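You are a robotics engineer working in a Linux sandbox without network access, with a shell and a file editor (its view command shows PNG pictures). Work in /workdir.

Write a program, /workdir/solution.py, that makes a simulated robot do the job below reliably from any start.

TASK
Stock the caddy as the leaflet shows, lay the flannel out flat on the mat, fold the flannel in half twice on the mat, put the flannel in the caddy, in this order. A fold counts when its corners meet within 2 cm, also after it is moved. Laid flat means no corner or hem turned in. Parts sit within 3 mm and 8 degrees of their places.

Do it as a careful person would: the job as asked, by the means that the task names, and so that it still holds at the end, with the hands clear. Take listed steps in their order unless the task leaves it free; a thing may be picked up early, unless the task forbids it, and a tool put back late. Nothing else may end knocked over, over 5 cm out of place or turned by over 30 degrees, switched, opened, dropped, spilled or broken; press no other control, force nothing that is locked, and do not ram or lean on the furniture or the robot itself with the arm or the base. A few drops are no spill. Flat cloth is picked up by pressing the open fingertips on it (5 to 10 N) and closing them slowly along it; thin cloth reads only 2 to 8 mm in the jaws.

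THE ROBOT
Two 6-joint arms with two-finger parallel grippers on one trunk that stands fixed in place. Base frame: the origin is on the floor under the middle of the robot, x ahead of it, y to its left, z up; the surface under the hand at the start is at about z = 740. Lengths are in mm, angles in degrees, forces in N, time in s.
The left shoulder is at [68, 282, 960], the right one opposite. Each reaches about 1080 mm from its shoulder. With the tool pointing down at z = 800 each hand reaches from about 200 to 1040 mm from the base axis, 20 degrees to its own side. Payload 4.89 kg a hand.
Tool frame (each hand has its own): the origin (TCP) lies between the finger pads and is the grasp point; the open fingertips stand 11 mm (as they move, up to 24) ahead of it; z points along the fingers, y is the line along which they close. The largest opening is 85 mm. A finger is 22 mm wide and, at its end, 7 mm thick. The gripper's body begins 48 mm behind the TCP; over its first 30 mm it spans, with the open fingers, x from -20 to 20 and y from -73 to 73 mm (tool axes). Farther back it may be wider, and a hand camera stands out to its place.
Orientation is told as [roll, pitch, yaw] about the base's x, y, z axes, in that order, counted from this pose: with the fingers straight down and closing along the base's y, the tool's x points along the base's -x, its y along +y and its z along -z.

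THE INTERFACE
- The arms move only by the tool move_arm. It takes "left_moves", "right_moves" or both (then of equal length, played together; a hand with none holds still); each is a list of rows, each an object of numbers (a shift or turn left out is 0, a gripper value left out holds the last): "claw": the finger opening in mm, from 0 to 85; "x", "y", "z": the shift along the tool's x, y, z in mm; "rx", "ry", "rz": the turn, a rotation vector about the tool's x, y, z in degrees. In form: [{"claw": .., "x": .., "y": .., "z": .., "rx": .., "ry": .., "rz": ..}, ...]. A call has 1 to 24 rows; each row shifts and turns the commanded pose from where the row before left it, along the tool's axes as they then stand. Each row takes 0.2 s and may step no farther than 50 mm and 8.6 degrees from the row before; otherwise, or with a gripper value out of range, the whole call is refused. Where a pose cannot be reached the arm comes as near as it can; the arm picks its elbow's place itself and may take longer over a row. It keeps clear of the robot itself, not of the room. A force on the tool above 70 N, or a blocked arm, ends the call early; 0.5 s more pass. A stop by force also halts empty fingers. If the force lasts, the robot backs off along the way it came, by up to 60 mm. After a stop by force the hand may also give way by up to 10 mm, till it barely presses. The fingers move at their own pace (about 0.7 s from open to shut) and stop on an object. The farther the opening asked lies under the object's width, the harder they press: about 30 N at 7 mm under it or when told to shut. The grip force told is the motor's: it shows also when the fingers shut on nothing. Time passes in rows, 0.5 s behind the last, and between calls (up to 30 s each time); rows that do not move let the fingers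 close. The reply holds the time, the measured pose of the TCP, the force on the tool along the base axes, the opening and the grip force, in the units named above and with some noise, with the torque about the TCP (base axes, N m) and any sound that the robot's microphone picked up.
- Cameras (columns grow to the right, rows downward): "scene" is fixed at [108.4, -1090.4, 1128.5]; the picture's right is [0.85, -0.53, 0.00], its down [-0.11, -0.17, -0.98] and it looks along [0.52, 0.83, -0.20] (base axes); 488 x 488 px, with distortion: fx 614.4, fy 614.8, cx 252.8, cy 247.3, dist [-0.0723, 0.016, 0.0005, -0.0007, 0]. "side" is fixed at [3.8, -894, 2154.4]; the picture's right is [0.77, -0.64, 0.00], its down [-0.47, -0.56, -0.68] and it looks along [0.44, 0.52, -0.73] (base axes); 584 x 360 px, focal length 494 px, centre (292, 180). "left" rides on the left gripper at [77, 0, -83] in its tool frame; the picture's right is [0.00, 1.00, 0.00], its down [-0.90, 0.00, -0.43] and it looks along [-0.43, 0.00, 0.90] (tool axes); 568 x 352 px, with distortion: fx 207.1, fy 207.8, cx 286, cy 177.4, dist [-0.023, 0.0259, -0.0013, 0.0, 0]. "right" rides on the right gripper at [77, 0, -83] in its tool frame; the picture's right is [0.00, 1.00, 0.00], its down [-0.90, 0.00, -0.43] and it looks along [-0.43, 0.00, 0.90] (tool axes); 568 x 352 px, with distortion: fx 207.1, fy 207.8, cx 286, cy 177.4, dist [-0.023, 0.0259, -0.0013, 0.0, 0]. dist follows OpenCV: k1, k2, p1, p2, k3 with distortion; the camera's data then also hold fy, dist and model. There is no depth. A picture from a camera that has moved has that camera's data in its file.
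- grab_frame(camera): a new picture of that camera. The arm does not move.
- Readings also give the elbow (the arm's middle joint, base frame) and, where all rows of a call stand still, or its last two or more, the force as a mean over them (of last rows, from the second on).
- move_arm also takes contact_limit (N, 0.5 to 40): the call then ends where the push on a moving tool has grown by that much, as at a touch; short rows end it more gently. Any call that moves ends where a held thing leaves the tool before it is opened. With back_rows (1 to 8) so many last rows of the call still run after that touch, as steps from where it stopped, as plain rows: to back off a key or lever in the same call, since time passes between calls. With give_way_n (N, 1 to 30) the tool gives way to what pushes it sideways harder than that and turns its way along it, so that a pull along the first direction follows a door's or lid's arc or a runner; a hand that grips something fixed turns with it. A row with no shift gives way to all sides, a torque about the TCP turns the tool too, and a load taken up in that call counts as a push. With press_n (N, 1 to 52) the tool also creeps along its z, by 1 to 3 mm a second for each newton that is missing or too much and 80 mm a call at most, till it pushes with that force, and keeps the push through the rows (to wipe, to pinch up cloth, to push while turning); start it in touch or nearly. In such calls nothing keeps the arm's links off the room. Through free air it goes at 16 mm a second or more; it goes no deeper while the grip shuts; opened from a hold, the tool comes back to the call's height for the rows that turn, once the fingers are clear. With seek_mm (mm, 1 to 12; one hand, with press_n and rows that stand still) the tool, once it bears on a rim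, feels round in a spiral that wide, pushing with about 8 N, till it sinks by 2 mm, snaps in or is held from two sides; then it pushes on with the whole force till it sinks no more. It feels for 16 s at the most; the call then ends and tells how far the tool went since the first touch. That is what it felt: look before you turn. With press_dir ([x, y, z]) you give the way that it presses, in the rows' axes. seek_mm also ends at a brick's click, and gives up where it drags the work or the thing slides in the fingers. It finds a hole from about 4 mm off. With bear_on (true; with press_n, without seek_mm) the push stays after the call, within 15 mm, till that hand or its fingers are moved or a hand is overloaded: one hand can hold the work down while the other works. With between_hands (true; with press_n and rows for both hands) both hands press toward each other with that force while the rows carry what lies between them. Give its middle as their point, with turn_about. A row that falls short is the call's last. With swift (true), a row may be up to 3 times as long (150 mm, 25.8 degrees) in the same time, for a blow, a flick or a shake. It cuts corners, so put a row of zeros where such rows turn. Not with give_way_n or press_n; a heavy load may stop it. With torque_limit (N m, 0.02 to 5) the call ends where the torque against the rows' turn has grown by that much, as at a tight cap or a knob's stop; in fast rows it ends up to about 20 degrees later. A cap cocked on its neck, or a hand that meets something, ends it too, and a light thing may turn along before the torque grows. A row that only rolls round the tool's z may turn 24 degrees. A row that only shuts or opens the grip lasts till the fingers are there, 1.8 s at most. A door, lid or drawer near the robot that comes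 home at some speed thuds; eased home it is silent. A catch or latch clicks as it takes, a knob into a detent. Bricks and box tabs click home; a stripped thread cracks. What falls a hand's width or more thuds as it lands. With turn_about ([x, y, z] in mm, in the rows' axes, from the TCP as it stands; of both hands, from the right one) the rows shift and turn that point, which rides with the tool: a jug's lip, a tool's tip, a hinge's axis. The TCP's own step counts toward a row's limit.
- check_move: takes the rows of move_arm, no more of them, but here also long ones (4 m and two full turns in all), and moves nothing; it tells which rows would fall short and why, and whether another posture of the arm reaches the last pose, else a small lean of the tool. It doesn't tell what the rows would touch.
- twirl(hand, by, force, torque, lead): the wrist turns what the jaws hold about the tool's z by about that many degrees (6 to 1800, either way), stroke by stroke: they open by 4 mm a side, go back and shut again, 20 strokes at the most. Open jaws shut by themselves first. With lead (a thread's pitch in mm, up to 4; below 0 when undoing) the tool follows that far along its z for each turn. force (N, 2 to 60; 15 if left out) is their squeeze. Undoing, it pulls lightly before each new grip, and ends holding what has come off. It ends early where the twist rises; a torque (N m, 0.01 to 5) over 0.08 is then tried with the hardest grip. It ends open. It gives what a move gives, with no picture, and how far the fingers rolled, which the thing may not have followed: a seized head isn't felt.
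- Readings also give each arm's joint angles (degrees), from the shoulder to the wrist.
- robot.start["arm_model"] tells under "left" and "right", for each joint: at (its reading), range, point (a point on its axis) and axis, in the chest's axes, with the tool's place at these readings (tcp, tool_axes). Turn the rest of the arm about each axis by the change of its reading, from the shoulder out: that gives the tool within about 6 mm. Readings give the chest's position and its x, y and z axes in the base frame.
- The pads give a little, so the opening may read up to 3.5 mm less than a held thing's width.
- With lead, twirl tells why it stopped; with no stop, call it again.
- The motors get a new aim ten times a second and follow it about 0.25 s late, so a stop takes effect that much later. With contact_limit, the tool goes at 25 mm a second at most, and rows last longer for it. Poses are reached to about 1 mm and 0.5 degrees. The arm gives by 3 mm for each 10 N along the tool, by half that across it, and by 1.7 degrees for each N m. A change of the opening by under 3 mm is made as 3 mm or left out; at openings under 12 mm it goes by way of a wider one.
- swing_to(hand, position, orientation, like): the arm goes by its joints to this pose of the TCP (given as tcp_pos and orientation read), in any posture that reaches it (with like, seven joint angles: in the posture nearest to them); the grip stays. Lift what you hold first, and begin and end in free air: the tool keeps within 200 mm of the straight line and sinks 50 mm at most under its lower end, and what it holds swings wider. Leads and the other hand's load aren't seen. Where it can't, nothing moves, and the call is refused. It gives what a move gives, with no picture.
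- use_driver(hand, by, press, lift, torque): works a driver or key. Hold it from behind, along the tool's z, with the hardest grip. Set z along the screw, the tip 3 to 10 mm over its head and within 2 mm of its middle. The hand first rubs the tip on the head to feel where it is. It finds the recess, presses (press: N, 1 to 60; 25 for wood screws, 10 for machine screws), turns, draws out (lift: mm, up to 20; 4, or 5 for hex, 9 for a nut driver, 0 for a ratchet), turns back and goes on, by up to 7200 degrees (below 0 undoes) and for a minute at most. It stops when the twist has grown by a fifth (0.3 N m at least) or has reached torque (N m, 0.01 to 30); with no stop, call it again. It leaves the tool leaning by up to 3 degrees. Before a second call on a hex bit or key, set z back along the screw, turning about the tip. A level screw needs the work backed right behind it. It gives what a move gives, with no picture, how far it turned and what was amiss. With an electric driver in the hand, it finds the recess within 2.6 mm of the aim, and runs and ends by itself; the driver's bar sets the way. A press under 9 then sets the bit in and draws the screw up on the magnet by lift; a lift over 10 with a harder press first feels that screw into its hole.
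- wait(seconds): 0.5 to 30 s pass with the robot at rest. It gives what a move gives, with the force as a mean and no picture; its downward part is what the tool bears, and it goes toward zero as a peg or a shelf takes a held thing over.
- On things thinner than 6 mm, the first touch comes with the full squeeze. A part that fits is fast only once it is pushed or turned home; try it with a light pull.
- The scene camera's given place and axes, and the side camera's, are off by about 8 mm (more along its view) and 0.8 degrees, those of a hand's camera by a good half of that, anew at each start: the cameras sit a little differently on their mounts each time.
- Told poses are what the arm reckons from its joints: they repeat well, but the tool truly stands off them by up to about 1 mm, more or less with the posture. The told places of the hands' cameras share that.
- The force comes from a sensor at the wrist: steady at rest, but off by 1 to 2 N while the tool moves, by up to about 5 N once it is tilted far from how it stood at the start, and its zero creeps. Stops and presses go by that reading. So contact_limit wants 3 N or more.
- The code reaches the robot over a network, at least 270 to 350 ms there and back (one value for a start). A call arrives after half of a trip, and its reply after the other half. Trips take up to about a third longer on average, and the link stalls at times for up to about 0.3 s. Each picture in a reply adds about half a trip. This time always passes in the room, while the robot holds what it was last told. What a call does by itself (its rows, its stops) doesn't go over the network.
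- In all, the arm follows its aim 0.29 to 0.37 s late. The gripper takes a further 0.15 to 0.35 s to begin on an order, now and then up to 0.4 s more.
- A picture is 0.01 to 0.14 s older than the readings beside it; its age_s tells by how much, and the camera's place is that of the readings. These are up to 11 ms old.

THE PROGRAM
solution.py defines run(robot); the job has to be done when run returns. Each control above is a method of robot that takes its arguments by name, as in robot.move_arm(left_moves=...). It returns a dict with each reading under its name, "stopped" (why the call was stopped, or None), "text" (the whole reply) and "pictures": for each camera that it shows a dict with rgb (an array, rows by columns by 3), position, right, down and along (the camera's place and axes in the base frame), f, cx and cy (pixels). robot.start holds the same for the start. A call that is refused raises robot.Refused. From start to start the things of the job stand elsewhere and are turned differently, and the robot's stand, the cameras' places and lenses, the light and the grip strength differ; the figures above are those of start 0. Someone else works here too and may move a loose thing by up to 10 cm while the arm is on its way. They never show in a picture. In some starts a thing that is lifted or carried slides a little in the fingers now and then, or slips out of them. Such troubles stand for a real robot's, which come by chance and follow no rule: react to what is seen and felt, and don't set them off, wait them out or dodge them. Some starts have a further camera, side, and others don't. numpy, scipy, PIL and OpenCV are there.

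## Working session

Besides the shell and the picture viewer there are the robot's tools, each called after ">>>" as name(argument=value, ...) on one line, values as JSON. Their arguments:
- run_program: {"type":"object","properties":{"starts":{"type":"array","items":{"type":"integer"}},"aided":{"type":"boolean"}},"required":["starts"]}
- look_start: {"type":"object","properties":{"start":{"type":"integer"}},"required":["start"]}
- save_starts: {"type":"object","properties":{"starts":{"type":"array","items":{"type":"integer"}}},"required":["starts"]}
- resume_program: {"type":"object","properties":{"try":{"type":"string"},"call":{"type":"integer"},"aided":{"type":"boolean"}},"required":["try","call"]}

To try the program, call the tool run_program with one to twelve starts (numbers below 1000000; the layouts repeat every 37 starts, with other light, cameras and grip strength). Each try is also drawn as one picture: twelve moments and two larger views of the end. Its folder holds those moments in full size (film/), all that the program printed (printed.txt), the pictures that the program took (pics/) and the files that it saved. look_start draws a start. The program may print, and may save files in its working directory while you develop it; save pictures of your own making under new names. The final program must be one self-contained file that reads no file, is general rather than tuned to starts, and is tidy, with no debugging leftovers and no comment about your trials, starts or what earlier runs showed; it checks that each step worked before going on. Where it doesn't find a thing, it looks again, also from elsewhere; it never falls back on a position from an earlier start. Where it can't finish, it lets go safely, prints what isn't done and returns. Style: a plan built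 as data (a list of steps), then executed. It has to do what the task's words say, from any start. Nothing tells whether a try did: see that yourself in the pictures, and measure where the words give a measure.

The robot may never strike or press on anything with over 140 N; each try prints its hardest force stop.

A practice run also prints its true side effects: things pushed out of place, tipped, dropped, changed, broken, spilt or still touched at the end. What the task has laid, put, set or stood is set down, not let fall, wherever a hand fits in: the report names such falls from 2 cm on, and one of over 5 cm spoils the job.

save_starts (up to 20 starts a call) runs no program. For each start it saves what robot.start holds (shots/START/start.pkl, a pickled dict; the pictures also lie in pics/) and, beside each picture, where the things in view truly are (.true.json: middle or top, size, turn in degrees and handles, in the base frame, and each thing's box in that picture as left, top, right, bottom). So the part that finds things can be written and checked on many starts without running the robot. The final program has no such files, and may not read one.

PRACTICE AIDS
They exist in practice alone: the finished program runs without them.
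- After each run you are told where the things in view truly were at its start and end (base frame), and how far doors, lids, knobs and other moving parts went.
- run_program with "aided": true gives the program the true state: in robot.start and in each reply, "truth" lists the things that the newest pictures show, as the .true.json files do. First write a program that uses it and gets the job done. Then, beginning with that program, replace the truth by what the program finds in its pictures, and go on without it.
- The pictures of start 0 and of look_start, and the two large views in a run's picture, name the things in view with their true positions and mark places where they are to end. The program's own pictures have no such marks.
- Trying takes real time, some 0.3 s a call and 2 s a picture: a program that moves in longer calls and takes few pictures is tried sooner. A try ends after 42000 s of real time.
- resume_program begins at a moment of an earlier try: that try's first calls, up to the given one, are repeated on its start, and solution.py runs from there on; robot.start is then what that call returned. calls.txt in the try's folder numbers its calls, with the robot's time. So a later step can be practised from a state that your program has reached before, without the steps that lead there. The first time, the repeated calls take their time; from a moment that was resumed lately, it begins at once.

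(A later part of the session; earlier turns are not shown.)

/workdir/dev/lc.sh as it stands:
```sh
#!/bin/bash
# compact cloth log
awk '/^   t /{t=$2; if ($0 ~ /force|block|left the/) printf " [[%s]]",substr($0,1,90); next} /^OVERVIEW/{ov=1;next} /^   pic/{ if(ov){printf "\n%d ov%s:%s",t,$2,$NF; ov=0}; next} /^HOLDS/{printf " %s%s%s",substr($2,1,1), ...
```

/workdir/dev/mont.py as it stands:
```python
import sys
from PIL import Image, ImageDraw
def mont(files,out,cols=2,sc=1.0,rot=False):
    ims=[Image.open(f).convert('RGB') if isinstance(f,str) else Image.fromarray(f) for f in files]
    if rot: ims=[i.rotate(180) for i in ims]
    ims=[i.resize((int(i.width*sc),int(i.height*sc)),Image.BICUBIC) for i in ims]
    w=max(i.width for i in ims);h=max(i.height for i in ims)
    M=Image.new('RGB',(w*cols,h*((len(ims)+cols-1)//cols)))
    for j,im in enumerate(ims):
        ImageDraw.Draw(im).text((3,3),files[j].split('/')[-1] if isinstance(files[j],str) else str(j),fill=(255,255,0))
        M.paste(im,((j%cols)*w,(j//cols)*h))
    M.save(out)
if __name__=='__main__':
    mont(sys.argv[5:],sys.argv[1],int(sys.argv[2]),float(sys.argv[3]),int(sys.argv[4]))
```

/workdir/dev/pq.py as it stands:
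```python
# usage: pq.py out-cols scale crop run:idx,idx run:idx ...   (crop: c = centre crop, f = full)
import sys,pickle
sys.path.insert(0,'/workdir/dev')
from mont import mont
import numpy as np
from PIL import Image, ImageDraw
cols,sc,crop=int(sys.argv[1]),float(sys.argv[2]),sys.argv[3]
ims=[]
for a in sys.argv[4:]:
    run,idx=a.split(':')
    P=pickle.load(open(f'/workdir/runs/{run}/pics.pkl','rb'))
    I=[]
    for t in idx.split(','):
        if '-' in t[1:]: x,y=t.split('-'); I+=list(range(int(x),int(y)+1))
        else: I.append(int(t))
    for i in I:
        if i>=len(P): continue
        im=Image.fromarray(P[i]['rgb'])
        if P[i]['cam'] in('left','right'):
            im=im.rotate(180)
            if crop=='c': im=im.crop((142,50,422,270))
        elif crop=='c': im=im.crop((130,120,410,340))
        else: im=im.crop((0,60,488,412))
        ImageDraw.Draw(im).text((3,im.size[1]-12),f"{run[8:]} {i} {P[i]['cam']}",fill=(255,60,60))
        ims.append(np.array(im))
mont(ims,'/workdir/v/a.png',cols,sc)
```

>>> run_program(starts=[0,1,3,5,6,8,9,13,14,15,18,24], aided=true)

```text
start 0: the program ran to its end; ended at 356 s after 160 calls; force stops 0; side effects: none; picture: runs/041_start0/film.png
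truly, at the start (base frame, mm): red compound stick middle [948.0, -148.0, 771.0], turned -65.0 degrees; green compound stick middle [664.0, -268.0, 771.0], turned -72.0 degrees; white compound stick middle [961.0, -320.0, 771.0], turned -30.0 degrees; felt drum middle [656.0, -342.0, 754.0], turned 177.0 degrees; felt drum middle [773.0, -389.0, 754.0], turned -153.0 degrees; polish pot middle [752.0, -249.0, 764.0], turned 49.0 degrees; flannel middle [728.0, 316.0, 763.0], its own corners [[791.0, 393.0, 751.0], [718.0, 330.0, 743.0], [642.0, 215.0, 743.0], [773.0, 291.0, 744.0]], 18% lying open; mat top [783.0, 305.0, 742.0], turned -90.0 degrees; caddy top [731.0, -40.0, 746.0], turned -90.0 degrees; polishing caddy middle [763.0, -40.0, 764.0], turned -90.0 degrees
truly, at the end (base frame, mm): red compound stick middle [948.0, -148.0, 771.0], turned -65.0 degrees; green compound stick middle [664.0, -268.0, 771.0], turned -72.0 degrees; white compound stick middle [961.0, -320.0, 771.0], turned -30.0 degrees; felt drum middle [656.0, -342.0, 754.0], turned 177.0 degrees; felt drum middle [773.0, -389.0, 754.0], turned -153.0 degrees; polish pot middle [752.0, -249.0, 764.0], turned 49.0 degrees; flannel middle [696.0, 269.0, 745.0], its own corners [[555.0, 425.0, 742.0], [772.0, 411.0, 772.0], [715.0, 127.0, 745.0], [564.0, 139.0, 754.0]], 74% lying open; mat top [783.0, 305.0, 742.0], turned -90.0 degrees; caddy top [731.0, -40.0, 746.0], turned -90.0 degrees; polishing caddy middle [763.0, -40.0, 764.0], turned -90.0 degrees

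start 1: the program ran to its end; ended at 366 s after 159 calls; force stops 0; side effects: none; picture: runs/041_start1/film.png
truly, at the start (base frame, mm): red compound stick middle [997.0, -211.0, 771.0], turned 40.0 degrees; green compound stick middle [843.0, -218.0, 771.0], turned 55.0 degrees; white compound stick middle [751.0, -326.0, 771.0], turned 105.0 degrees; felt drum middle [999.0, -302.0, 754.0], turned 20.0 degrees; felt drum middle [736.0, -191.0, 754.0], turned 3.0 degrees; polish pot middle [859.0, -400.0, 764.0], turned 156.0 degrees; flannel middle [847.0, 331.0, 765.0], its own corners [[851.0, 435.0, 763.0], [825.0, 343.0, 743.0], [818.0, 210.0, 743.0], [904.0, 341.0, 743.0]], 18% lying open; mat top [833.0, 305.0, 742.0], turned -90.0 degrees; caddy top [781.0, -40.0, 746.0], turned -90.0 degrees
truly, at the end (base frame, mm): red compound stick middle [997.0, -211.0, 771.0], turned 40.0 degrees; green compound stick middle [843.0, -218.0, 771.0], turned 55.0 degrees; white compound stick middle [751.0, -326.0, 771.0], turned 105.0 degrees; felt drum middle [999.0, -302.0, 754.0], turned 20.0 degrees; felt drum middle [736.0, -191.0, 754.0], turned 3.0 degrees; polish pot middle [859.0, -400.0, 764.0], turned 156.0 degrees; flannel middle [742.0, 290.0, 746.0], its own corners [[716.0, 407.0, 744.0], [792.0, 167.0, 766.0], [611.0, 137.0, 746.0], [613.0, 434.0, 761.0]], 71% lying open; mat top [833.0, 305.0, 742.0], turned -90.0 degrees; caddy top [781.0, -40.0, 746.0], turned -90.0 degrees; polishing caddy middle [813.0, -40.0, 764.0], turned -90.0 degrees

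start 3: the program ran to its end; ended at 336 s after 136 calls; force stops 0; side effects: none; picture: runs/041_start3/film.png
truly, at the start (base frame, mm): red compound stick middle [770.0, -435.0, 771.0], turned 160.0 degrees; green compound stick middle [851.0, -343.0, 771.0], turned 53.0 degrees; white compound stick middle [952.0, -244.0, 771.0], turned 60.0 degrees; felt drum middle [963.0, -360.0, 754.0], turned 2.0 degrees; felt drum middle [755.0, -335.0, 754.0], turned 123.0 degrees; polish pot middle [648.0, -392.0, 764.0], turned 54.0 degrees; flannel middle [764.0, 173.0, 764.0], its own corners [[806.0, 266.0, 753.0], [748.0, 191.0, 743.0], [727.0, 62.0, 743.0], [804.0, 160.0, 743.0]], 18% lying open; mat top [783.0, 205.0, 742.0], turned -90.0 degrees; caddy top [731.0, -140.0, 746.0], turned -90.0 degrees; polishing caddy middle [763.0, -140.0, 764.0], turned -90.0 degrees
truly, at the end (base frame, mm): red compound stick middle [770.0, -435.0, 771.0], turned 160.0 degrees; green compound stick middle [851.0, -343.0, 771.0], turned 53.0 degrees; white compound stick middle [952.0, -244.0, 771.0], turned 60.0 degrees; felt drum middle [963.0, -360.0, 754.0], turned 2.0 degrees; felt drum middle [755.0, -335.0, 754.0], turned 123.0 degrees; polish pot middle [648.0, -392.0, 764.0], turned 54.0 degrees; flannel middle [728.0, 150.0, 755.0], its own corners [[763.0, 229.0, 743.0], [717.0, 97.0, 745.0], [638.0, 67.0, 756.0], [692.0, 132.0, 743.0]], 29% lying open; mat top [783.0, 205.0, 742.0], turned -90.0 degrees; caddy top [731.0, -140.0, 746.0], turned -90.0 degrees; polishing caddy middle [763.0, -140.0, 764.0], turned -90.0 degrees

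start 5: the program ran to its end; ended at 378 s after 162 calls; force stops 0; side effects: none; picture: runs/041_start5/film.png
truly, at the start (base frame, mm): red compound stick middle [929.0, -338.0, 771.0], turned -156.0 degrees; green compound stick middle [868.0, -216.0, 771.0], turned -56.0 degrees; white compound stick middle [985.0, -230.0, 771.0], turned -13.0 degrees; felt drum middle [805.0, -299.0, 754.0], turned -82.0 degrees; felt drum middle [948.0, -98.0, 754.0], turned -110.0 degrees; polish pot middle [752.0, -233.0, 764.0], turned -27.0 degrees; flannel middle [751.0, 295.0, 764.0], its own corners [[819.0, 372.0, 752.0], [745.0, 318.0, 743.0], [708.0, 209.0, 743.0], [783.0, 252.0, 743.0]], 16% lying open; caddy top [731.0, -40.0, 746.0], turned -90.0 degrees; polishing caddy middle [763.0, -40.0, 764.0], turned -90.0 degrees
truly, at the end (base frame, mm): red compound stick middle [929.0, -338.0, 771.0], turned -156.0 degrees; green compound stick middle [868.0, -216.0, 771.0], turned -56.0 degrees; white compound stick middle [985.0, -230.0, 771.0], turned -13.0 degrees; felt drum middle [805.0, -299.0, 754.0], turned -82.0 degrees; felt drum middle [948.0, -98.0, 754.0], turned -110.0 degrees; polish pot middle [752.0, -233.0, 764.0], turned -27.0 degrees; flannel middle [702.0, 275.0, 746.0], its own corners [[754.0, 126.0, 755.0], [567.0, 142.0, 749.0], [570.0, 435.0, 744.0], [793.0, 414.0, 772.0]], 69% lying open; mat top [783.0, 305.0, 742.0], turned -90.0 degrees; caddy top [731.0, -40.0, 746.0], turned -90.0 degrees; polishing caddy middle [763.0, -40.0, 764.0], turned -90.0 degrees

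start 6: the program ran to its end; ended at 347 s after 147 calls; force stops 0; side effects: none; picture: runs/041_start6/film.png
truly, at the start (base frame, mm): red compound stick middle [867.0, -217.0, 771.0], turned -71.0 degrees; green compound stick middle [675.0, -168.0, 771.0], turned -54.0 degrees; white compound stick middle [928.0, -167.0, 771.0], turned 116.0 degrees; felt drum middle [931.0, -240.0, 754.0], turned 169.0 degrees; felt drum middle [990.0, -59.0, 754.0], turned 0.0 degrees; polish pot middle [747.0, -213.0, 764.0], turned 51.0 degrees; flannel middle [797.0, 307.0, 764.0], its own corners [[807.0, 415.0, 753.0], [780.0, 316.0, 743.0], [777.0, 184.0, 743.0], [844.0, 325.0, 744.0]], 18% lying open; mat top [783.0, 355.0, 742.0], turned -90.0 degrees; caddy top [731.0, 10.0, 746.0], turned -90.0 degrees
truly, at the end (base frame, mm): red compound stick middle [867.0, -217.0, 771.0], turned -71.0 degrees; green compound stick middle [675.0, -168.0, 771.0], turned -54.0 degrees; white compound stick middle [928.0, -167.0, 771.0], turned 116.0 degrees; felt drum middle [931.0, -240.0, 754.0], turned 169.0 degrees; felt drum middle [990.0, -59.0, 754.0], turned 0.0 degrees; polish pot middle [747.0, -213.0, 764.0], turned 51.0 degrees; flannel middle [693.0, 336.0, 745.0], its own corners [[548.0, 488.0, 744.0], [562.0, 180.0, 740.0], [786.0, 196.0, 771.0], [808.0, 480.0, 745.0]], 71% lying open; mat top [783.0, 355.0, 742.0], turned -90.0 degrees; caddy top [731.0, 10.0, 746.0], turned -90.0 degrees; polishing caddy middle [763.0, 10.0, 764.0], turned -90.0 degrees

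start 8: the program ran to its end; ended at 422 s after 166 calls; force stops 0; side effects: none; picture: runs/041_start8/film.png
truly, at the start (base frame, mm): red compound stick middle [827.0, -92.0, 771.0], turned -80.0 degrees; green compound stick middle [737.0, -181.0, 771.0], turned -111.0 degrees; white compound stick middle [885.0, -123.0, 771.0], turned 94.0 degrees; felt drum middle [794.0, -160.0, 754.0], turned 139.0 degrees; felt drum middle [881.0, -254.0, 754.0], turned 50.0 degrees; polish pot middle [786.0, -233.0, 764.0], turned -90.0 degrees; flannel middle [879.0, 391.0, 764.0], its own corners [[884.0, 495.0, 754.0], [864.0, 398.0, 743.0], [881.0, 261.0, 743.0], [936.0, 411.0, 743.0]], 18% lying open; mat top [833.0, 405.0, 742.0], turned -90.0 degrees; caddy top [781.0, 60.0, 746.0], turned -90.0 degrees; polishing caddy middle [813.0, 60.0, 764.0], turned -90.0 degrees
truly, at the end (base frame, mm): red compound stick middle [827.0, -92.0, 771.0], turned -80.0 degrees; green compound stick middle [737.0, -181.0, 771.0], turned -111.0 degrees; white compound stick middle [885.0, -123.0, 771.0], turned 94.0 degrees; felt drum middle [794.0, -160.0, 754.0], turned 139.0 degrees; felt drum middle [881.0, -254.0, 754.0], turned 50.0 degrees; polish pot middle [786.0, -233.0, 764.0], turned -90.0 degrees; flannel middle [762.0, 321.0, 747.0], its own corners [[837.0, 258.0, 762.0], [821.0, 235.0, 743.0], [823.0, 234.0, 746.0], [846.0, 253.0, 757.0]], 27% lying open; mat top [833.0, 405.0, 742.0], turned -90.0 degrees; caddy top [781.0, 60.0, 746.0], turned -90.0 degrees; polishing caddy middle [813.0, 60.0, 764.0], turned -90.0 degrees; caddy leaflet middle [1186.0, 94.0, 873.0], turned -87.0 degrees

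start 9: the program ran to its end; ended at 261 s after 104 calls; force stops 0; side effects: none; picture: runs/041_start9/film.png
truly, at the start (base frame, mm): red compound stick middle [921.0, -438.0, 771.0], turned -146.0 degrees; green compound stick middle [688.0, -306.0, 771.0], turned 128.0 degrees; white compound stick middle [955.0, -204.0, 771.0], turned 38.0 degrees; felt drum middle [917.0, -354.0, 754.0], turned 142.0 degrees; felt drum middle [679.0, -389.0, 754.0], turned 121.0 degrees; polish pot middle [836.0, -314.0, 764.0], turned 171.0 degrees; flannel middle [820.0, 276.0, 765.0], its own corners [[840.0, 364.0, 758.0], [801.0, 284.0, 743.0], [810.0, 167.0, 743.0], [872.0, 275.0, 750.0]], 16% lying open; mat top [783.0, 205.0, 742.0], turned -90.0 degrees; caddy top [731.0, -140.0, 746.0], turned -90.0 degrees
truly, at the end (base frame, mm): red compound stick middle [921.0, -438.0, 771.0], turned -146.0 degrees; green compound stick middle [688.0, -306.0, 771.0], turned 128.0 degrees; white compound stick middle [955.0, -204.0, 771.0], turned 38.0 degrees; felt drum middle [917.0, -354.0, 754.0], turned 142.0 degrees; felt drum middle [679.0, -389.0, 754.0], turned 121.0 degrees; polish pot middle [836.0, -314.0, 764.0], turned 171.0 degrees; flannel middle [736.0, 212.0, 743.0], its own corners [[877.0, 381.0, 743.0], [906.0, 72.0, 743.0], [592.0, 40.0, 747.0], [563.0, 354.0, 748.0]], 100% lying open; mat top [783.0, 205.0, 742.0], turned -90.0 degrees; caddy top [731.0, -140.0, 746.0], turned -90.0 degrees; polishing caddy middle [763.0, -140.0, 764.0], turned -90.0 degrees

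start 13: the program ran to its end; ended at 513 s after 201 calls; force stops 0; side effects: none; picture: runs/041_start13/film.png
truly, at the start (base frame, mm): red compound stick middle [728.0, -344.0, 771.0], turned 120.0 degrees; green compound stick middle [821.0, -240.0, 771.0], turned -169.0 degrees; white compound stick middle [813.0, -306.0, 771.0], turned -45.0 degrees; felt drum middle [750.0, -292.0, 754.0], turned -152.0 degrees; felt drum middle [724.0, -241.0, 754.0], turned 147.0 degrees; polish pot middle [895.0, -310.0, 764.0], turned 167.0 degrees; flannel middle [843.0, 294.0, 766.0], its own corners [[904.0, 370.0, 755.0], [834.0, 307.0, 743.0], [782.0, 199.0, 743.0], [887.0, 265.0, 743.0]], 17% lying open; mat top [833.0, 255.0, 742.0], turned -90.0 degrees; caddy top [781.0, -90.0, 746.0], turned -90.0 degrees; polishing caddy middle [813.0, -90.0, 764.0], turned -90.0 degrees
truly, at the end (base frame, mm): red compound stick middle [728.0, -344.0, 771.0], turned 120.0 degrees; green compound stick middle [821.0, -240.0, 771.0], turned -169.0 degrees; white compound stick middle [813.0, -306.0, 771.0], turned -45.0 degrees; felt drum middle [750.0, -292.0, 754.0], turned -152.0 degrees; felt drum middle [724.0, -241.0, 754.0], turned 147.0 degrees; polish pot middle [895.0, -310.0, 764.0], turned 167.0 degrees; flannel middle [817.0, 212.0, 749.0], its own corners [[884.0, 79.0, 743.0], [889.0, 359.0, 755.0], [663.0, 350.0, 748.0], [745.0, 48.0, 746.0]], 60% lying open; mat top [833.0, 255.0, 742.0], turned -90.0 degrees; caddy top [781.0, -90.0, 746.0], turned -90.0 degrees; polishing caddy middle [813.0, -90.0, 764.0], turned -90.0 degrees

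start 14: the program ran to its end; ended at 352 s after 132 calls; force stops 0; side effects: none; picture: runs/041_start14/film.png
truly, at the start (base frame, mm): red compound stick middle [765.0, -190.0, 771.0], turned 119.0 degrees; green compound stick middle [936.0, -215.0, 771.0], turned 173.0 degrees; white compound stick middle [850.0, -142.0, 771.0], turned -179.0 degrees; felt drum middle [709.0, -111.0, 754.0], turned -52.0 degrees; felt drum middle [964.0, 49.0, 754.0], turned -66.0 degrees; polish pot middle [636.0, -166.0, 764.0], turned -57.0 degrees; flannel middle [760.0, 459.0, 763.0], its own corners [[814.0, 535.0, 763.0], [750.0, 480.0, 743.0], [666.0, 360.0, 743.0], [806.0, 437.0, 743.0]], 19% lying open; mat top [783.0, 405.0, 742.0], turned -90.0 degrees; caddy top [731.0, 60.0, 746.0], turned -90.0 degrees; polishing caddy middle [763.0, 60.0, 764.0], turned -90.0 degrees
truly, at the end (base frame, mm): red compound stick middle [765.0, -190.0, 771.0], turned 119.0 degrees; green compound stick middle [936.0, -215.0, 771.0], turned 173.0 degrees; white compound stick middle [850.0, -142.0, 771.0], turned -179.0 degrees; felt drum middle [709.0, -111.0, 754.0], turned -52.0 degrees; felt drum middle [964.0, 49.0, 754.0], turned -66.0 degrees; polish pot middle [636.0, -166.0, 764.0], turned -57.0 degrees; flannel middle [698.0, 392.0, 744.0], its own corners [[554.0, 546.0, 735.0], [559.0, 233.0, 732.0], [862.0, 270.0, 743.0], [761.0, 555.0, 754.0]], 81% lying open; mat top [783.0, 405.0, 742.0], turned -90.0 degrees; caddy top [731.0, 60.0, 746.0], turned -90.0 degrees; polishing caddy middle [763.0, 60.0, 764.0], turned -90.0 degrees

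start 15: the program ran to its end; ended at 481 s after 180 calls; force stops 0; side effects: none; picture: runs/041_start15/film.png
truly, at the start (base frame, mm): red compound stick middle [814.0, -165.0, 771.0], turned 153.0 degrees; green compound stick middle [1021.0, -131.0, 771.0], turned -4.0 degrees; white compound stick middle [1009.0, -59.0, 771.0], turned 36.0 degrees; felt drum middle [827.0, -92.0, 754.0], turned -61.0 degrees; felt drum middle [858.0, -247.0, 754.0], turned 47.0 degrees; polish pot middle [734.0, -122.0, 764.0], turned 22.0 degrees; flannel middle [831.0, 416.0, 765.0], its own corners [[840.0, 521.0, 755.0], [807.0, 426.0, 743.0], [813.0, 313.0, 743.0], [891.0, 420.0, 746.0]], 17% lying open; mat top [833.0, 405.0, 742.0], turned -90.0 degrees; caddy top [781.0, 60.0, 746.0], turned -90.0 degrees; polishing caddy middle [813.0, 60.0, 764.0], turned -90.0 degrees
truly, at the end (base frame, mm): red compound stick middle [814.0, -165.0, 771.0], turned 153.0 degrees; green compound stick middle [1021.0, -131.0, 771.0], turned -4.0 degrees; white compound stick middle [1009.0, -59.0, 771.0], turned 36.0 degrees; felt drum middle [827.0, -92.0, 754.0], turned -61.0 degrees; felt drum middle [858.0, -247.0, 754.0], turned 47.0 degrees; polish pot middle [734.0, -122.0, 764.0], turned 22.0 degrees; flannel middle [817.0, 373.0, 748.0], its own corners [[880.0, 229.0, 751.0], [714.0, 255.0, 751.0], [668.0, 512.0, 752.0], [881.0, 519.0, 761.0]], 61% lying open; mat top [833.0, 405.0, 742.0], turned -90.0 degrees; caddy top [781.0, 60.0, 746.0], turned -90.0 degrees; polishing caddy middle [813.0, 60.0, 764.0], turned -90.0 degrees

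start 18: the program ran to its end; ended at 353 s after 138 calls; force stops 0; side effects: none; picture: runs/041_start18/film.png
truly, at the start (base frame, mm): red compound stick middle [763.0, -241.0, 771.0], turned -103.0 degrees; green compound stick middle [708.0, -303.0, 771.0], turned 13.0 degrees; white compound stick middle [628.0, -296.0, 771.0], turned -71.0 degrees; felt drum middle [993.0, -384.0, 754.0], turned 86.0 degrees; felt drum middle [848.0, -303.0, 754.0], turned -101.0 degrees; polish pot middle [972.0, -188.0, 764.0], turned 96.0 degrees; flannel middle [813.0, 308.0, 763.0], its own corners [[884.0, 381.0, 751.0], [803.0, 327.0, 743.0], [726.0, 231.0, 743.0], [853.0, 276.0, 743.0]], 18% lying open; mat top [783.0, 255.0, 742.0], turned -90.0 degrees; caddy top [731.0, -90.0, 746.0], turned -90.0 degrees; polishing caddy middle [763.0, -90.0, 764.0], turned -90.0 degrees
truly, at the end (base frame, mm): red compound stick middle [763.0, -241.0, 771.0], turned -103.0 degrees; green compound stick middle [708.0, -303.0, 771.0], turned 13.0 degrees; white compound stick middle [628.0, -296.0, 771.0], turned -71.0 degrees; felt drum middle [993.0, -384.0, 754.0], turned 86.0 degrees; felt drum middle [848.0, -303.0, 754.0], turned -101.0 degrees; polish pot middle [972.0, -188.0, 764.0], turned 96.0 degrees; flannel middle [699.0, 242.0, 744.0], its own corners [[549.0, 397.0, 747.0], [563.0, 93.0, 720.0], [846.0, 95.0, 743.0], [837.0, 394.0, 743.0]], 89% lying open; mat top [783.0, 255.0, 742.0], turned -90.0 degrees; caddy top [731.0, -90.0, 746.0], turned -90.0 degrees; polishing caddy middle [763.0, -90.0, 764.0], turned -90.0 degrees

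start 24: the program ran to its end; ended at 430 s after 181 calls; force stops 0; side effects: none; picture: runs/041_start24/film.png
truly, at the start (base frame, mm): red compound stick middle [857.0, -243.0, 771.0], turned 178.0 degrees; green compound stick middle [985.0, -216.0, 771.0], turned -163.0 degrees; white compound stick middle [995.0, -71.0, 771.0], turned 4.0 degrees; felt drum middle [766.0, -332.0, 754.0], turned -168.0 degrees; felt drum middle [796.0, -154.0, 754.0], turned -103.0 degrees; polish pot middle [683.0, -181.0, 764.0], turned 125.0 degrees; flannel middle [881.0, 305.0, 766.0], its own corners [[908.0, 401.0, 755.0], [866.0, 321.0, 743.0], [844.0, 182.0, 743.0], [934.0, 304.0, 743.0]], 18% lying open; mat top [833.0, 355.0, 742.0], turned -90.0 degrees; caddy top [781.0, 10.0, 746.0], turned -90.0 degrees; polishing caddy middle [813.0, 10.0, 764.0], turned -90.0 degrees
truly, at the end (base frame, mm): red compound stick middle [857.0, -243.0, 771.0], turned 178.0 degrees; green compound stick middle [985.0, -216.0, 771.0], turned -163.0 degrees; white compound stick middle [995.0, -71.0, 771.0], turned 4.0 degrees; felt drum middle [766.0, -332.0, 754.0], turned -168.0 degrees; felt drum middle [796.0, -154.0, 754.0], turned -103.0 degrees; polish pot middle [683.0, -181.0, 764.0], turned 125.0 degrees; flannel middle [793.0, 292.0, 761.0], its own corners [[648.0, 285.0, 747.0], [744.0, 302.0, 743.0], [853.0, 257.0, 743.0], [754.0, 310.0, 743.0]], 21% lying open; mat top [833.0, 355.0, 742.0], turned -90.0 degrees; caddy top [781.0, 10.0, 746.0], turned -90.0 degrees; polishing caddy middle [813.0, 10.0, 764.0], turned -90.0 degrees
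```

```bash
cd /workdir; for s in 0 1 3 5 6 8 9 13 14 15 18 24; do echo -n "== $s"; dev/lc.sh 041_start$s 200 | sed 's/MISHAP/M/g; s/spread:[0-9]* < //g; s/run:[0-9]* < //g'; done
```

```text
== 0
4 ov0:0.18 hem188/0.19 l0.0 l4.0 tail318 l2.9 tail394 r6.8 triangle418
122 ov7:0.43
132 ov8:0.5 l2.5 span242 edge281
180 ov10:0.74 hem293/0.77 M fling:1549 < overhang:1430
229 ov15:0.74 hem287/0.76 SHORT fell short M fling:1549 < take_by_faces:1444 < go:1280
272 ov19:0.74 hem287/0.77 M fling:1549 < overhang:1430
320 ov24:0.74 hem289/0.77 SHORT fell short M fling:1549 < take_by_faces:1444 < go:1280
354 ov27:0.74 M spread:1575

== 1
6 ov0:0.18 hem205/0.18 l3.1 tail370 l2.8 tail423 r2.5 triangle429
104 ov6:0.47
115 ov7:0.46 l3.1 span277 edge286
152 ov9:0.64 hem282/0.67 r1.6 l3.1 edge265
203 ov12:0.72 hem304/0.75 M fling:1549 < overhang:1430
261 ov17:0.71 hem299/0.73 M fling:1549 < overhang:1430
312 ov22:0.71 hem298/0.73 M fling:1549 < overhang:1430
364 ov27:0.71 M spread:1575

== 3
4 ov0:0.18 hem182/0.19 l2.4 tail351 l2.4 tail391 r3.6 triangle400
106 ov6:0.44
116 ov7:0.49 l2.4 span227 edge245
159 ov9:0.44 hem174/0.48 l2.4 tail415 r1.6 triangle429
226 ov13:0.45
236 ov14:0.53 l2.8 span277 edge287
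278 ov16:0.66 hem309/0.69 f0.0/1.6 LOST M fling:1549 < take_by_faces:1447 < carry:1287
334 ov20:0.29 M spread:1575

== 5
4 ov0:0.16 hem155/0.17 l3.3 tail299 l3.0 tail424 r0.0 r0.0 r0.0 M open_up:1506 < take_diagonal:1498 < take:1338
122 ov9:0.27 hem237/0.28 l8.1 tail354 l3.0 tail422 r1.9 triangle424
223 ov15:0.48
233 ov16:0.54 l2.2 span278 edge289
276 ov18:0.7 hem301/0.74 M fling:1549 < overhang:1430
328 ov23:0.7 hem299/0.72 M fling:1549 < overhang:1430
376 ov28:0.69 M spread:1575

== 6
6 ov0:0.18 hem206/0.19 l3.7 tail329 l2.1 tail397 r2.3 triangle424
120 ov6:0.48
130 ov7:0.57 l2.1 span268 edge278
174 ov9:0.69 hem304/0.71 SHORT fell short M fling:1549 < take_by_faces:1444 < go:1280
240 ov14:0.71 hem306/0.74 M fling:1549 < overhang:1430
293 ov19:0.71 hem305/0.74 M fling:1549 < overhang:1430
346 ov24:0.71 M spread:1575

== 8
5 ov0:0.18 hem212/0.2 l2.8 tail402 SHORT fell short M open_up:1506 < take_diagonal:1498 < take:1319 < go:1280
61 ov3:0.21 hem101/0.22 l3.7 tail369 l2.8 tail366 l2.3 tail393 r1.6 triangle425
210 ov11:0.42
221 ov12:0.53 l2.1 span264 edge267
256 ov14:0.72 hem302/0.77 f2.1/1.6 fling9
310 ov18:0.99 FLAT? 1.04 [318.1 313.6 318.2 316.9] 8.44 [2.8 8.4 2.5 0.5] f1.6/1.6
393 ov31:0.51 FOLDED [317.7 161.1 321.6 156.9] [[-42.0, 49.0], [274.0, 22.0], [283.0, 183.0], [-38.0, 206.0]] f2.1/1.6 SHORT fell short M fold_again:1641 < release_hem:1454 < go:1280

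== 9
7 ov0:0.16 hem178/0.18 l1.9 tail319 l3.1 tail344 l2.4 tail388 r2.4 triangle423
149 ov8:0.54
159 ov9:0.54 l3.6 span281 edge299
202 ov11:0.71 hem308/0.75 f1.6/1.6 fling7
249 ov15:1.0 FLAT? 1.03 [318. 311.7 315.8 317.2] 5.4 [2.3 5.4 5. 1.2] M fold_once:1614 < overhang:1427 < near_ends:1413 < squared:860 < refound:853 < offsets:848

== 13
4 ov0:0.17 hem162/0.17 l2.8 tail392 r2.8 triangle426
83 ov4:0.45
94 ov5:0.57 l2.3 span270 edge288
137 ov7:0.62 hem305/0.65 r9.2 l2.8 edge302
188 ov10:0.7 hem304/0.72 M fling:1549 < overhang:1430
247 ov15:0.68 hem306/0.71 f2.1 LOST M fling:1549 < take_by_faces:1447 < carry:1287
306 ov19:0.22 hem131/0.23 l4.4 tail305 l7.1 tail328 l2.3 tail397 r3.2 triangle416
458 ov27:0.41
469 ov28:0.53 l2.1 span242 edge252
511 ov30:0.6 M spread:1575

== 14
6 ov0:0.19 hem180/0.2 l1.5 [[ t 25.3 w 14 n 23 stopped in row 12 (left hand): the held thing left the tool; the comm]] SHORT stopped in row 12 (left hand): the held thing left the tool; the commanded 
36 ov2:0.3 hem291/0.3 l3.3 tail367 l1.9 tail426 r2.2 triangle424
146 ov8:0.51
157 ov9:0.56 l1.5 span280 edge289
200 ov11:0.73 hem308/0.76 SHORT fell short M fling:1549 < take_by_faces:1444 < go:1280
248 ov14:0.81 hem307/0.84 SHORT fell short M fling:1549 < take_by_faces:1444 < go:1280
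282 ov16:0.81 hem308/0.84 SHORT fell short M fling:1549 < take_by_faces:1444 < go:1280
317 ov18:0.81 hem308/0.84 SHORT fell short M fling:1549 < take_by_faces:1444 < go:1280
351 ov20:0.81 M spread:1575

== 15
5 ov0:0.17 hem185/0.19 l2.4 tail330 l3.6 tail422 r2.8 triangle427
111 ov6:0.47
122 ov7:0.57 l2.4 span281 edge292
165 ov9:0.67 hem303/0.69 M fling:1549 < overhang:1430
222 ov14:0.62 hem309/0.65 r3.6 l2.8 edge292
276 ov17:0.68 hem302/0.71 l2.8 tail386 l3.2 tail368 l3.6 tail416 r2.8 triangle427
430 ov25:0.48
441 ov26:0.57 l1.6 span266 edge277
479 ov28:0.61 M spread:1575

== 18
4 ov0:0.18 hem166/0.2 l3.2 tail341 l2.4 tail431 r2.4 triangle423
101 ov6:0.51
111 ov7:0.59 l3.2 span291 edge295
150 ov9:0.7 hem308/0.72 SHORT fell short M fling:1549 < take_by_faces:1444 < go:1280
185 ov11:0.88 FLAT? 0.92 [293.9 322.8 271.9 310. ] 21.31 [10.9 18.7 6.4 3.4] hem309/0.92 SHORT fell short M fling:1549 < take_by_faces:1444 < go:1280
219 ov13:0.89 FLAT? 0.93 [299.4 321. 272.7 311. ] 18.84 [12.2 17. 6.4 0.4] hem308/0.93 SHORT fell short M fling:1549 < take_by_faces:1444 < go:1280
253 ov15:0.89 FLAT? 0.93 [299.5 321.2 272.2 310.9] 19.99 [12.4 15.4 6.8 0.4] hem307/0.93 SHORT fell short M fling:1549 < take_by_faces:1444 < go:1280
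285 ov17:0.9 FLAT? 0.93 [298.5 320.5 275.6 310.8] 20.27 [11.6 15.4 6.5 0.4] hem307/0.93 SHORT fell short M fling:1549 < take_by_faces:1444 < go:1280
318 ov19:0.9 FLAT? 0.92 [298. 319.2 274.6 311.1] 17.88 [12.6 14.1 5.7 1.8] hem307/0.92 SHORT fell short M fling:1549 < take_by_faces:1444 < go:1280
351 ov21:0.89 FLAT? 0.92 [296.7 319. 275.8 310.7] 17.44 [11.8 13.2 5.4 2.3] M spread:1575

== 24
5 ov0:0.18 hem204/0.2 l4.5 tail368 l2.9 tail389 l3.5 tail369 l3.8 tail401 r3.2 triangle419
185 ov10:0.47
196 ov11:0.53 l1.9 span263 edge288
238 ov13:0.69 hem305/0.72 f1.9 LOST M fling:1549 < take_by_faces:1447 < carry:1287
304 ov18:0.23 hem125/0.24 l3.2 tail405 r0.0 SHORT fell short M open_up:1506 < take_diagonal:1498 < take:1335 < go:1280 SHORT fell short M overview:1295 < go:1280 
```

```bash
cd /workdir; for s in 0 6 14 18; do echo "== $s"; grep -B2 -A1 "SHORT fell" runs/041_start$s/log.txt | grep ASTRAY | head -2 | cut -c1-300; done; echo; for s in 8 24; do echo "== $s";  grep -B2 "SHORT fell" runs/041_start$s/log.txt | grep ASTRAY | cut -c1-300; done;  for s in 0 1 5 6 13 15 9; do echo "== $s"; grep -B1 "^ENDS" runs/041_start$s/log.txt | grep -v "^--" | paste - - | head -8 | cut -c1-170; done
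```

```text
== 0
   ASTRAY left [-24.5   0.5  17.7  -0.7   0.1  -0.1] ["left hand out of reach, approached as far as the arm can: row 11 (row 11: the arm would meet the robot's body; short by 5.0 mm and 1.0 degrees)"]
   ASTRAY right [-27.9   0.4  11.6  -0.4  -0.4  -0.1] ["left hand out of reach, approached as far as the arm can: row 11 (row 11: the arm would meet the robot's body; short by 5.0 mm and 1.0 degrees)"]
== 6
   ASTRAY left [-20.9  -0.7  22.5  -1.9  -0.2  -0.1] ["left hand out of reach, approached as far as the arm can: row 11 (row 11: the arm would meet the robot's body; short by 11.0 mm and 2.0 degrees)"]
   ASTRAY right [-26.1  -1.   12.3  -0.2  -0.1   0.2] ["left hand out of reach, approached as far as the arm can: row 11 (row 11: the arm would meet the robot's body; short by 11.0 mm and 2.0 degrees)"]
== 14
   ASTRAY left [-20.2  -0.3  24.   -1.8   0.1  -0.2] ["left hand out of reach, approached as far as the arm can: row 11 (row 11: the arm would meet the robot's body; short by 12.0 mm and 2.0 degrees)"]
   ASTRAY right [-25.8   1.1  11.1  -0.   -0.4  -0.5] ["left hand out of reach, approached as far as the arm can: row 11 (row 11: the arm would meet the robot's body; short by 12.0 mm and 2.0 degrees)"]
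== 18
   ASTRAY left [-25.5   0.6   5.2   0.    0.   -0.1] ["left hand out of reach, approached as far as the arm can: row 12 (row 12: the arm would meet the robot's body; short by 5.0 mm and 0.0 degrees)"]
   ASTRAY right [-26.8   0.9  -1.1   0.3  -0.3  -0.2] ["left hand out of reach, approached as far as the arm can: row 12 (row 12: the arm would meet the robot's body; short by 5.0 mm and 0.0 degrees)"]

== 8
   ASTRAY right [  8.5 -12.   59.9   0.9   1.   -1.2] ['right hand out of reach, approached as far as the arm can: row 5 (row 5: the arm would meet the other arm; short by 16.0 mm and 1.0 degrees)']
   ASTRAY left [  23.5   -1.5 -107.5   -0.3    0.2   -0.2] ['right hand out of reach, approached as far as the arm can: row 2 (row 2: joint 3 at its end (1 is at the shoulder); short by 7.0 mm and 0.0 degrees)']
   ASTRAY right [  17.    -1.8 -106.9   -0.1   -0.    -0.1] ['right hand out of reach, approached as far as the arm can: row 2 (row 2: joint 3 at its end (1 is at the shoulder); short by 7.0 mm and 0.0 degrees)']
== 24
   ASTRAY right [ -0.7   0.2 -15.5  -0.4  -0.2   0.1] ['right hand out of reach, approached as far as the arm can: row 2 (row 2: the arm would meet the other arm; short by 15.0 mm and 0.0 degrees)']
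   ASTRAY left [ -38.9  -78.2 -184.9   -0.    -0.3   44.9] ['right hand out of reach, approached as far as the arm can: row 1 (row 1: the arm would meet the other arm; short by 26.0 mm and 0.0 degrees)']
   ASTRAY right [  -9.7  437.5 -122.4    1.1    1.1   21. ] ['right hand out of reach, approached as far as the arm can: row 1 (row 1: the arm would meet the other arm; short by 26.0 mm and 0.0 degrees)']
   ASTRAY left [ -38.9  -78.2 -184.9   -0.    -0.3   44.9] ['right hand out of reach, approached as far as the arm can: row 1 (row 1: the arm would meet the other arm; short by 26.0 mm and 0.0 degrees)']
   ASTRAY right [  -9.7  437.5 -122.4    1.1    1.1   21. ] ['right hand out of reach, approached as far as the arm can: row 1 (row 1: the arm would meet the other arm; short by 26.0 mm and 0.0 degrees)']
   ASTRAY left [ -38.9  -78.2 -184.9   -0.    -0.3   44.9] ['right hand out of reach, approached as far as the arm can: row 1 (row 1: the arm would meet the other arm; short by 26.0 mm and 0.0 degrees)']
   ASTRAY right [  -9.7  437.5 -122.4    1.1    1.1   21. ] ['right hand out of reach, approached as far as the arm can: row 1 (row 1: the arm would meet the other arm; short by 26.0 mm and 0.0 degrees)']
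   ASTRAY left [ -38.9  -78.2 -184.9   -0.    -0.3   44.9] ['right hand out of reach, approached as far as the arm can: row 1 (row 1: the arm would meet the other arm; short by 26.0 mm and 0.0 degrees)']
   ASTRAY right [  -9.7  437.5 -122.4    1.1    1.1   21. ] ['right hand out of reach, approached as far as the arm can: row 1 (row 1: the arm would meet the other arm; short by 26.0 mm and 0.0 degrees)']
   ASTRAY left [ -38.9  -78.2 -184.9   -0.    -0.3   44.9] ['right hand out of reach, approached as far as the arm can: row 1 (row 1: the arm would meet the other arm; short by 26.0 mm and 0.0 degrees)']
   ASTRAY right [  -9.7  437.5 -122.4    1.1    1.1   21. ] ['right hand out of reach, approached as far as the arm can: row 1 (row 1: the arm would meet the other arm; short by 26.0 mm and 0.0 degrees)']
   ASTRAY left [ -38.9  -78.2 -184.9   -0.    -0.3   44.9] ['right hand out of reach, approached as far as the arm can: row 1 (row 1: the arm would meet the other arm; short by 26.0 mm and 0.0 degrees)']
   ASTRAY right [  -9.7  437.5 -122.4    1.1    1.1   21. ] ['right hand out of reach, approached as far as the arm can: row 1 (row 1: the arm would meet the other arm; short by 26.0 mm and 0.0 degrees)']
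   ASTRAY left [ -38.9  -78.2 -184.9   -0.    -0.3   44.9] ['right hand out of reach, approached as far as the arm can: row 1 (row 1: the arm would meet the other arm; short by 26.0 mm and 0.0 degrees)']
   ASTRAY right [  -9.7  437.5 -122.4    1.1    1.1   21. ] ['right hand out of reach, approached as far as the arm can: row 1 (row 1: the arm would meet the other arm; short by 26.0 mm and 0.0 degrees)']
   ASTRAY left [ -38.9  -78.2 -184.9   -0.    -0.3   44.9] ['right hand out of reach, approached as far as the arm can: row 1 (row 1: the arm would meet the other arm; short by 26.0 mm and 0.0 degrees)']
   ASTRAY right [  -9.7  437.5 -122.4    1.1    1.1   21. ] ['right hand out of reach, approached as far as the arm can: row 1 (row 1: the arm would meet the other arm; short by 26.0 mm and 0.0 degrees)']
   ASTRAY left [ -38.9  -78.2 -184.9   -0.    -0.3   44.9] ['right hand out of reach, approached as far as the arm can: row 1 (row 1: the arm would meet the other arm; short by 26.0 mm and 0.0 degrees)']
   ASTRAY right [  -9.7  437.5 -122.4    1.1    1.1   21. ] ['right hand out of reach, approached as far as the arm can: row 1 (row 1: the arm would meet the other arm; short by 26.0 mm and 0.0 degrees)']
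== 0
   pic 11 left [[567, 431, 742], [784, 411, 773], [721, 127, 745], [570, 139, 754]] 773.0 0.75	ENDS [-37.5  13.4] [-24.5 322.4]
   pic 12 left [[560, 427, 742], [777, 412, 772], [721, 127, 745], [570, 139, 754]] 772.0 0.74	ENDS [-38.   13.4] [-33.  320.4]
   pic 13 left [[560, 426, 742], [777, 412, 772], [721, 127, 745], [570, 139, 754]] 772.0 0.74	ENDS [-38.2  12.1] [-32.2 320.1]
   pic 14 left [[557, 423, 742], [773, 412, 772], [721, 127, 745], [570, 139, 754]] 772.0 0.74	ENDS [-38.4  12.4] [-33.4 317.4]
   pic 16 left [[556, 424, 741], [774, 411, 772], [715, 127, 745], [564, 139, 754]] 772.0 0.74	ENDS [-44.5  15.1] [-34.5 318.1]
   pic 17 left [[556, 424, 742], [774, 411, 772], [715, 127, 745], [564, 139, 754]] 772.0 0.74	ENDS [-44.5  14.9] [-35.5 317.9]
   pic 18 left [[556, 424, 742], [774, 411, 772], [715, 127, 745], [564, 139, 754]] 772.0 0.74	ENDS [-45.   14.4] [-36.  317.4]
   pic 20 left [[556, 425, 742], [774, 411, 772], [715, 127, 745], [564, 139, 754]] 772.0 0.74	ENDS [-44.1  14.3] [-35.1 317.3]
== 1
   pic 13 left [[721, 408, 744], [808, 168, 766], [629, 135, 747], [618, 434, 762]] 766.0 0.7	ENDS [-13.5  27.2] [-35.5 336.2]
   pic 14 left [[721, 408, 744], [792, 167, 766], [613, 137, 746], [618, 435, 762]] 766.0 0.7	ENDS [-33.  30.] [-35. 338.]
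   pic 15 left [[718, 408, 744], [793, 166, 766], [613, 137, 746], [614, 434, 762]] 766.0 0.71	ENDS [-32.5  29.9] [-39.5 335.9]
   pic 16 left [[718, 408, 744], [793, 166, 766], [612, 137, 746], [614, 434, 762]] 766.0 0.71	ENDS [-33.   29.6] [-40.  335.6]
   pic 18 left [[716, 407, 744], [792, 166, 766], [612, 137, 746], [613, 434, 761]] 766.0 0.71	ENDS [-33.5  29.6] [-41.5 335.6]
   pic 19 left [[716, 407, 744], [792, 166, 766], [612, 137, 746], [613, 434, 761]] 766.0 0.71	ENDS [-32.   29.4] [-41.  335.4]
   pic 20 left [[716, 407, 744], [792, 166, 766], [612, 137, 746], [613, 434, 761]] 766.0 0.71	ENDS [-32.8  30.1] [-40.8 336.1]
   pic 21 left [[716, 407, 744], [792, 166, 766], [612, 137, 746], [613, 434, 761]] 766.0 0.71	ENDS [-32.6  29.8] [-41.6 335.8]
== 5
   pic 19 left [[753, 123, 755], [567, 142, 749], [588, 440, 744], [811, 407, 772]] 778.0 0.7	ENDS [-36.5  21.8] [ -7.5 329.3]
   pic 20 left [[753, 124, 755], [567, 142, 749], [581, 439, 745], [803, 410, 772]] 778.0 0.7	ENDS [-35.5  20.4] [-15.5 329.4]
   pic 21 left [[753, 125, 755], [568, 142, 749], [575, 437, 746], [797, 412, 772]] 778.0 0.7	ENDS [-36.   20.6] [-20.  327.6]
   pic 22 left [[753, 125, 755], [568, 142, 749], [573, 436, 745], [796, 413, 772]] 778.0 0.7	ENDS [-36.2  20.7] [-21.3 326.7]
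   pic 24 left [[753, 125, 755], [567, 142, 749], [573, 436, 745], [796, 413, 772]] 778.0 0.7	ENDS [-35.5  22.1] [-21.5 327.1]
   pic 25 left [[754, 126, 755], [567, 142, 749], [570, 435, 745], [793, 414, 772]] 778.0 0.69	ENDS [-35.   20.2] [-25.  326.2]
   pic 26 left [[754, 126, 755], [567, 142, 749], [570, 435, 745], [793, 414, 772]] 778.0 0.69	ENDS [-35.5  21.2] [-25.5 326.2]
   pic 27 left [[754, 126, 755], [567, 142, 749], [570, 435, 744], [793, 414, 772]] 778.0 0.69	ENDS [-36.   20.2] [-26.  325.2]
== 6
   pic 10 left [[570, 488, 746], [568, 181, 741], [793, 185, 771], [828, 469, 745]] 771.0 0.71	ENDS [-27.5  21.7] [-20.5 329.7]
   pic 11 left [[548, 488, 744], [563, 180, 740], [786, 196, 771], [808, 480, 745]] 772.0 0.71	ENDS [-34.5  23.2] [-43.5 332.2]
   pic 12 left [[548, 488, 744], [563, 180, 740], [786, 196, 771], [808, 480, 745]] 772.0 0.71	ENDS [-35.   22.5] [-43.  331.5]
   pic 13 left [[548, 488, 744], [562, 180, 740], [786, 196, 771], [808, 480, 745]] 772.0 0.71	ENDS [-35.8  22.7] [-42.8 331.7]
   pic 15 left [[548, 488, 744], [562, 180, 740], [786, 196, 771], [808, 480, 745]] 772.0 0.71	ENDS [-34.2  22.9] [-43.2 331.9]
   pic 16 left [[548, 488, 744], [562, 180, 740], [786, 196, 771], [808, 480, 745]] 772.0 0.71	ENDS [-34.9  23.2] [-43.9 332.2]
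   pic 17 left [[548, 488, 744], [562, 180, 740], [786, 196, 771], [808, 480, 745]] 772.0 0.71	ENDS [-35.2  22.5] [-43.2 331.5]
   pic 18 left [[548, 488, 744], [562, 180, 740], [786, 196, 771], [808, 480, 745]] 772.0 0.71	ENDS [-33.8  22.8] [-42.8 331.8]
== 13
   pic 11 left [[610, 91, 741], [611, 405, 746], [767, 404, 746], [784, 92, 748]] 765.0 0.69	ENDS [-32.5  33.8] [-33.5 345.8]
   pic 12 left [[609, 94, 741], [611, 404, 746], [767, 404, 745], [781, 92, 748]] 765.0 0.69	ENDS [-32.5  36.7] [-34.5 345.7]
   pic 13 left [[604, 97, 739], [610, 404, 746], [767, 404, 745], [775, 92, 748]] 766.0 0.68	ENDS [-36.5  39.2] [-33.5 345.2]
   pic 14 left [[604, 97, 739], [610, 404, 746], [767, 404, 745], [775, 92, 748]] 766.0 0.68	ENDS [-36.5  39.4] [-35.5 345.4]
   pic 16 left [[604, 97, 739], [610, 404, 745], [766, 404, 745], [775, 92, 748]] 766.0 0.68	ENDS [-36.8  38.6] [-34.8 345.6]
   pic 17 left [[604, 97, 739], [610, 404, 745], [766, 404, 745], [775, 92, 748]] 766.0 0.68	ENDS [-36.7  38.3] [-34.2 345.3]
   pic 18 left [[603, 97, 739], [608, 403, 746], [764, 403, 746], [775, 92, 748]] 765.0 0.68	ENDS [-36.6  38. ] [-35.6 345. ]
== 15
   pic 10 left [[616, 543, 754], [640, 238, 742], [825, 239, 749], [825, 532, 756]] 771.0 0.62	ENDS [-16.5  28.8] [-27.5 339.8]
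   pic 11 left [[603, 542, 751], [635, 238, 742], [824, 240, 745], [813, 532, 756]] 768.0 0.62	ENDS [-26.5  29. ] [-39.5 339. ]
   pic 12 left [[603, 543, 751], [629, 239, 742], [824, 240, 743], [813, 530, 756]] 766.0 0.62	ENDS [-33.   29.6] [-40.5 338.6]
   pic 13 left [[603, 543, 750], [627, 240, 742], [824, 240, 743], [813, 530, 756]] 766.0 0.62	ENDS [-32.5  30.8] [-40.5 338.8]
== 9
   pic 12 left [[771, 342, 777], [848, 77, 743], [548, 55, 755], [563, 359, 755]] 777.0 0.76	ENDS [-45.5  38.3] [-37.5 353.3]
```

```bash
cd /workdir; grep -A16 "^HEM 301" runs/041_start5/log.txt | cut -c1-230; grep -A12 "^FLAT" runs/041_start9/log.txt | cut -c1-230; cd dev; python pq.py 3 0.9 f 041_start5:18,19,22 041_start9:15,16 041_start1:13 041_start0:11 041_start6:10 041_start13:11 041_start15:10 041_start3:17 041_start24:15
```

```text
HEM 301.79 0.74 7.18
   t 280.4 w 15 n 10   R [691.6 152.9 769.7   0.   -0.1   0. ] F[-0.1  0.2  0.7] o0.0 g17.0 L [666.3 417.4 773.1  -0.1  -0.1  -0.1] F[1.5 0.1 0.7] o0.0 g16.9
   t 284.4 w 26 n 15 {'press_n': 3.0}  R [597.9 147.8 767.2   0.1  -0.1  -0. ] F[1.7 0.7 3.5] o0.0 g17.1 L [598.7 420.3 767.4   0.2  -0.2  -0.1] F[ 2.7 -0.6  2.8] o0.0 g16.8
   ASTRAY right [ 0.5 -0.1 -5.9  0.1 -0.1  0. ] ["left joints allow a turn about the tool's z of: [160.0, -190.0]"]
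   ASTRAY left [ 1.1 -0.1 -5.7  0.2 -0.2 -0.1] ["left joints allow a turn about the tool's z of: [160.0, -190.0]"]
   t 285.5 w 7 n 1   R [597.3 148.  809.9  -0.1   0.1  -0. ] F[-0.1  0.1 -0.2] o0.0 g16.6 L [597.3 420.7 809.8   0.    0.   -0.1] F[ 0.6  0.7 -0.1] o0.0 g16.8
   t 288.0 w 4 n 8   L [603.5 283.7 910.7   0.    0.3  -0.1] F[ 1.3 -0.1 -0.5] o85.1 g0.0 R [ 599.2 -120.5  949.4   -0.1    0.5   19.7] F[0.1 0.5 0.3] o0.0 g17.2
   pic 19 left [[753, 123, 755], [567, 142, 749], [588, 440, 744], [811, 407, 772]] 778.0 0.7
ENDS [-36.5  21.8] [ -7.5 329.3]
   t 290.8 w 4 n 7   L [636.5 418.2 772.3  -0.2   0.   -0.1] F[0.5 0.2 0.8] o0.0 g13.5
   t 293.5 w 9 n 9 {'press_n': 3.0}  L [598.4 419.7 767.5   0.1  -0.   -0.1] F[3.5 0.3 3.9] o0.0 g13.8
   ASTRAY left [ 0.8 -0.2 -5.6  0.1 -0.  -0.1] ["left joints allow a turn about the tool's z of: [160.0, -190.0]"]
   t 294.7 w 5 n 1   L [596.6 420.3 808.7   0.1   0.1  -0.1] F[ 1.1  0.9 -0.5] o0.0 g13.4
   t 296.6 w 3 n 5   L [603.1 282.9 910.7  -0.1   0.1  -0. ] F[ 0.9  0.4 -0.4] o84.7 g0.1 R [ 600.3 -120.4  949.2   -0.3    0.1   19.8] F[-0.1  0.2  0.8] o0.0 g16.5
   pic 20 left [[753, 124, 755], [567, 142, 749], [581, 439, 745], [803, 410, 772]] 778.0 0.7
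ENDS [-35.5  20.4] [-15.5 329.4]
   t 299.4 w 5 n 7   L [628.7 418.3 772.7  -0.2  -0.2  -0.1] F[0.6 0.9 0.7] o0.0 g16.6
FLAT? 1.03 [318.  311.7 315.8 317.2] 5.4 [2.3 5.4 5.  1.2]
   t 253.1 w 6 n 10   R [656.7  61.6 772.6  -0.2   0.1  -0.1] F[ 0.1 -1.   0.9] o0.0 g18.4 L [658.9 338.2 772.9  -0.   -0.1  -0.3] F[-0.6  0.3  0.8] o0.0 g18.7
   t 256.2 w 17 n 11 {'press_n': 3.0}  R [600.4  59.1 766.9   0.    0.2  -0.1] F[0.5 0.6 1.5] o0.0 g18.5 L [599.7 341.4 767.3   0.2  -0.1  -0.2] F[ 1.8 -0.2  3.1] o0.0 g18.8
   ASTRAY right [ 1.5 -0.1 -6.2  0.   0.2  0.1] ["left joints allow a turn about the tool's z of: [170.0, -180.0]"]
   ASTRAY left [ 0.1 -0.8 -5.8  0.2 -0.1 -0. ] ["left joints allow a turn about the tool's z of: [170.0, -180.0]"]
   t 257.5 w 7 n 1   R [598.6  58.7 809.5   0.1  -0.2  -0.1] F[-0.7  0.2  0.6] o0.0 g19.0 L [599.5 341.7 810.3   0.1  -0.1  -0.2] F[-0.5  0.3  0. ] o0.0 g18.5
   t 259.7 w 3 n 6   L [606.1 200.5 910.6  -0.2   0.2  -0.2] F[-0.2  0.7  0.3] o85.2 g0.1 R [ 599.2 -119.6  949.3   -0.1   -0.3   20. ] F[-0.4  0.1  0.2] o0.0 g18.2
   pic 16 left [[877, 381, 743], [906, 72, 743], [592, 40, 747], [563, 354, 748]] 751.0 1.0
MISHAP run:1708 < fold_once:1614 < overhang:1427 < near_ends:1413 < squared:860 < refound:853 < offsets:848

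   pic 17 scene [[877, 381, 743], [906, 72, 743], [592, 40, 747], [563, 354, 748]] 751.0 1.0
```

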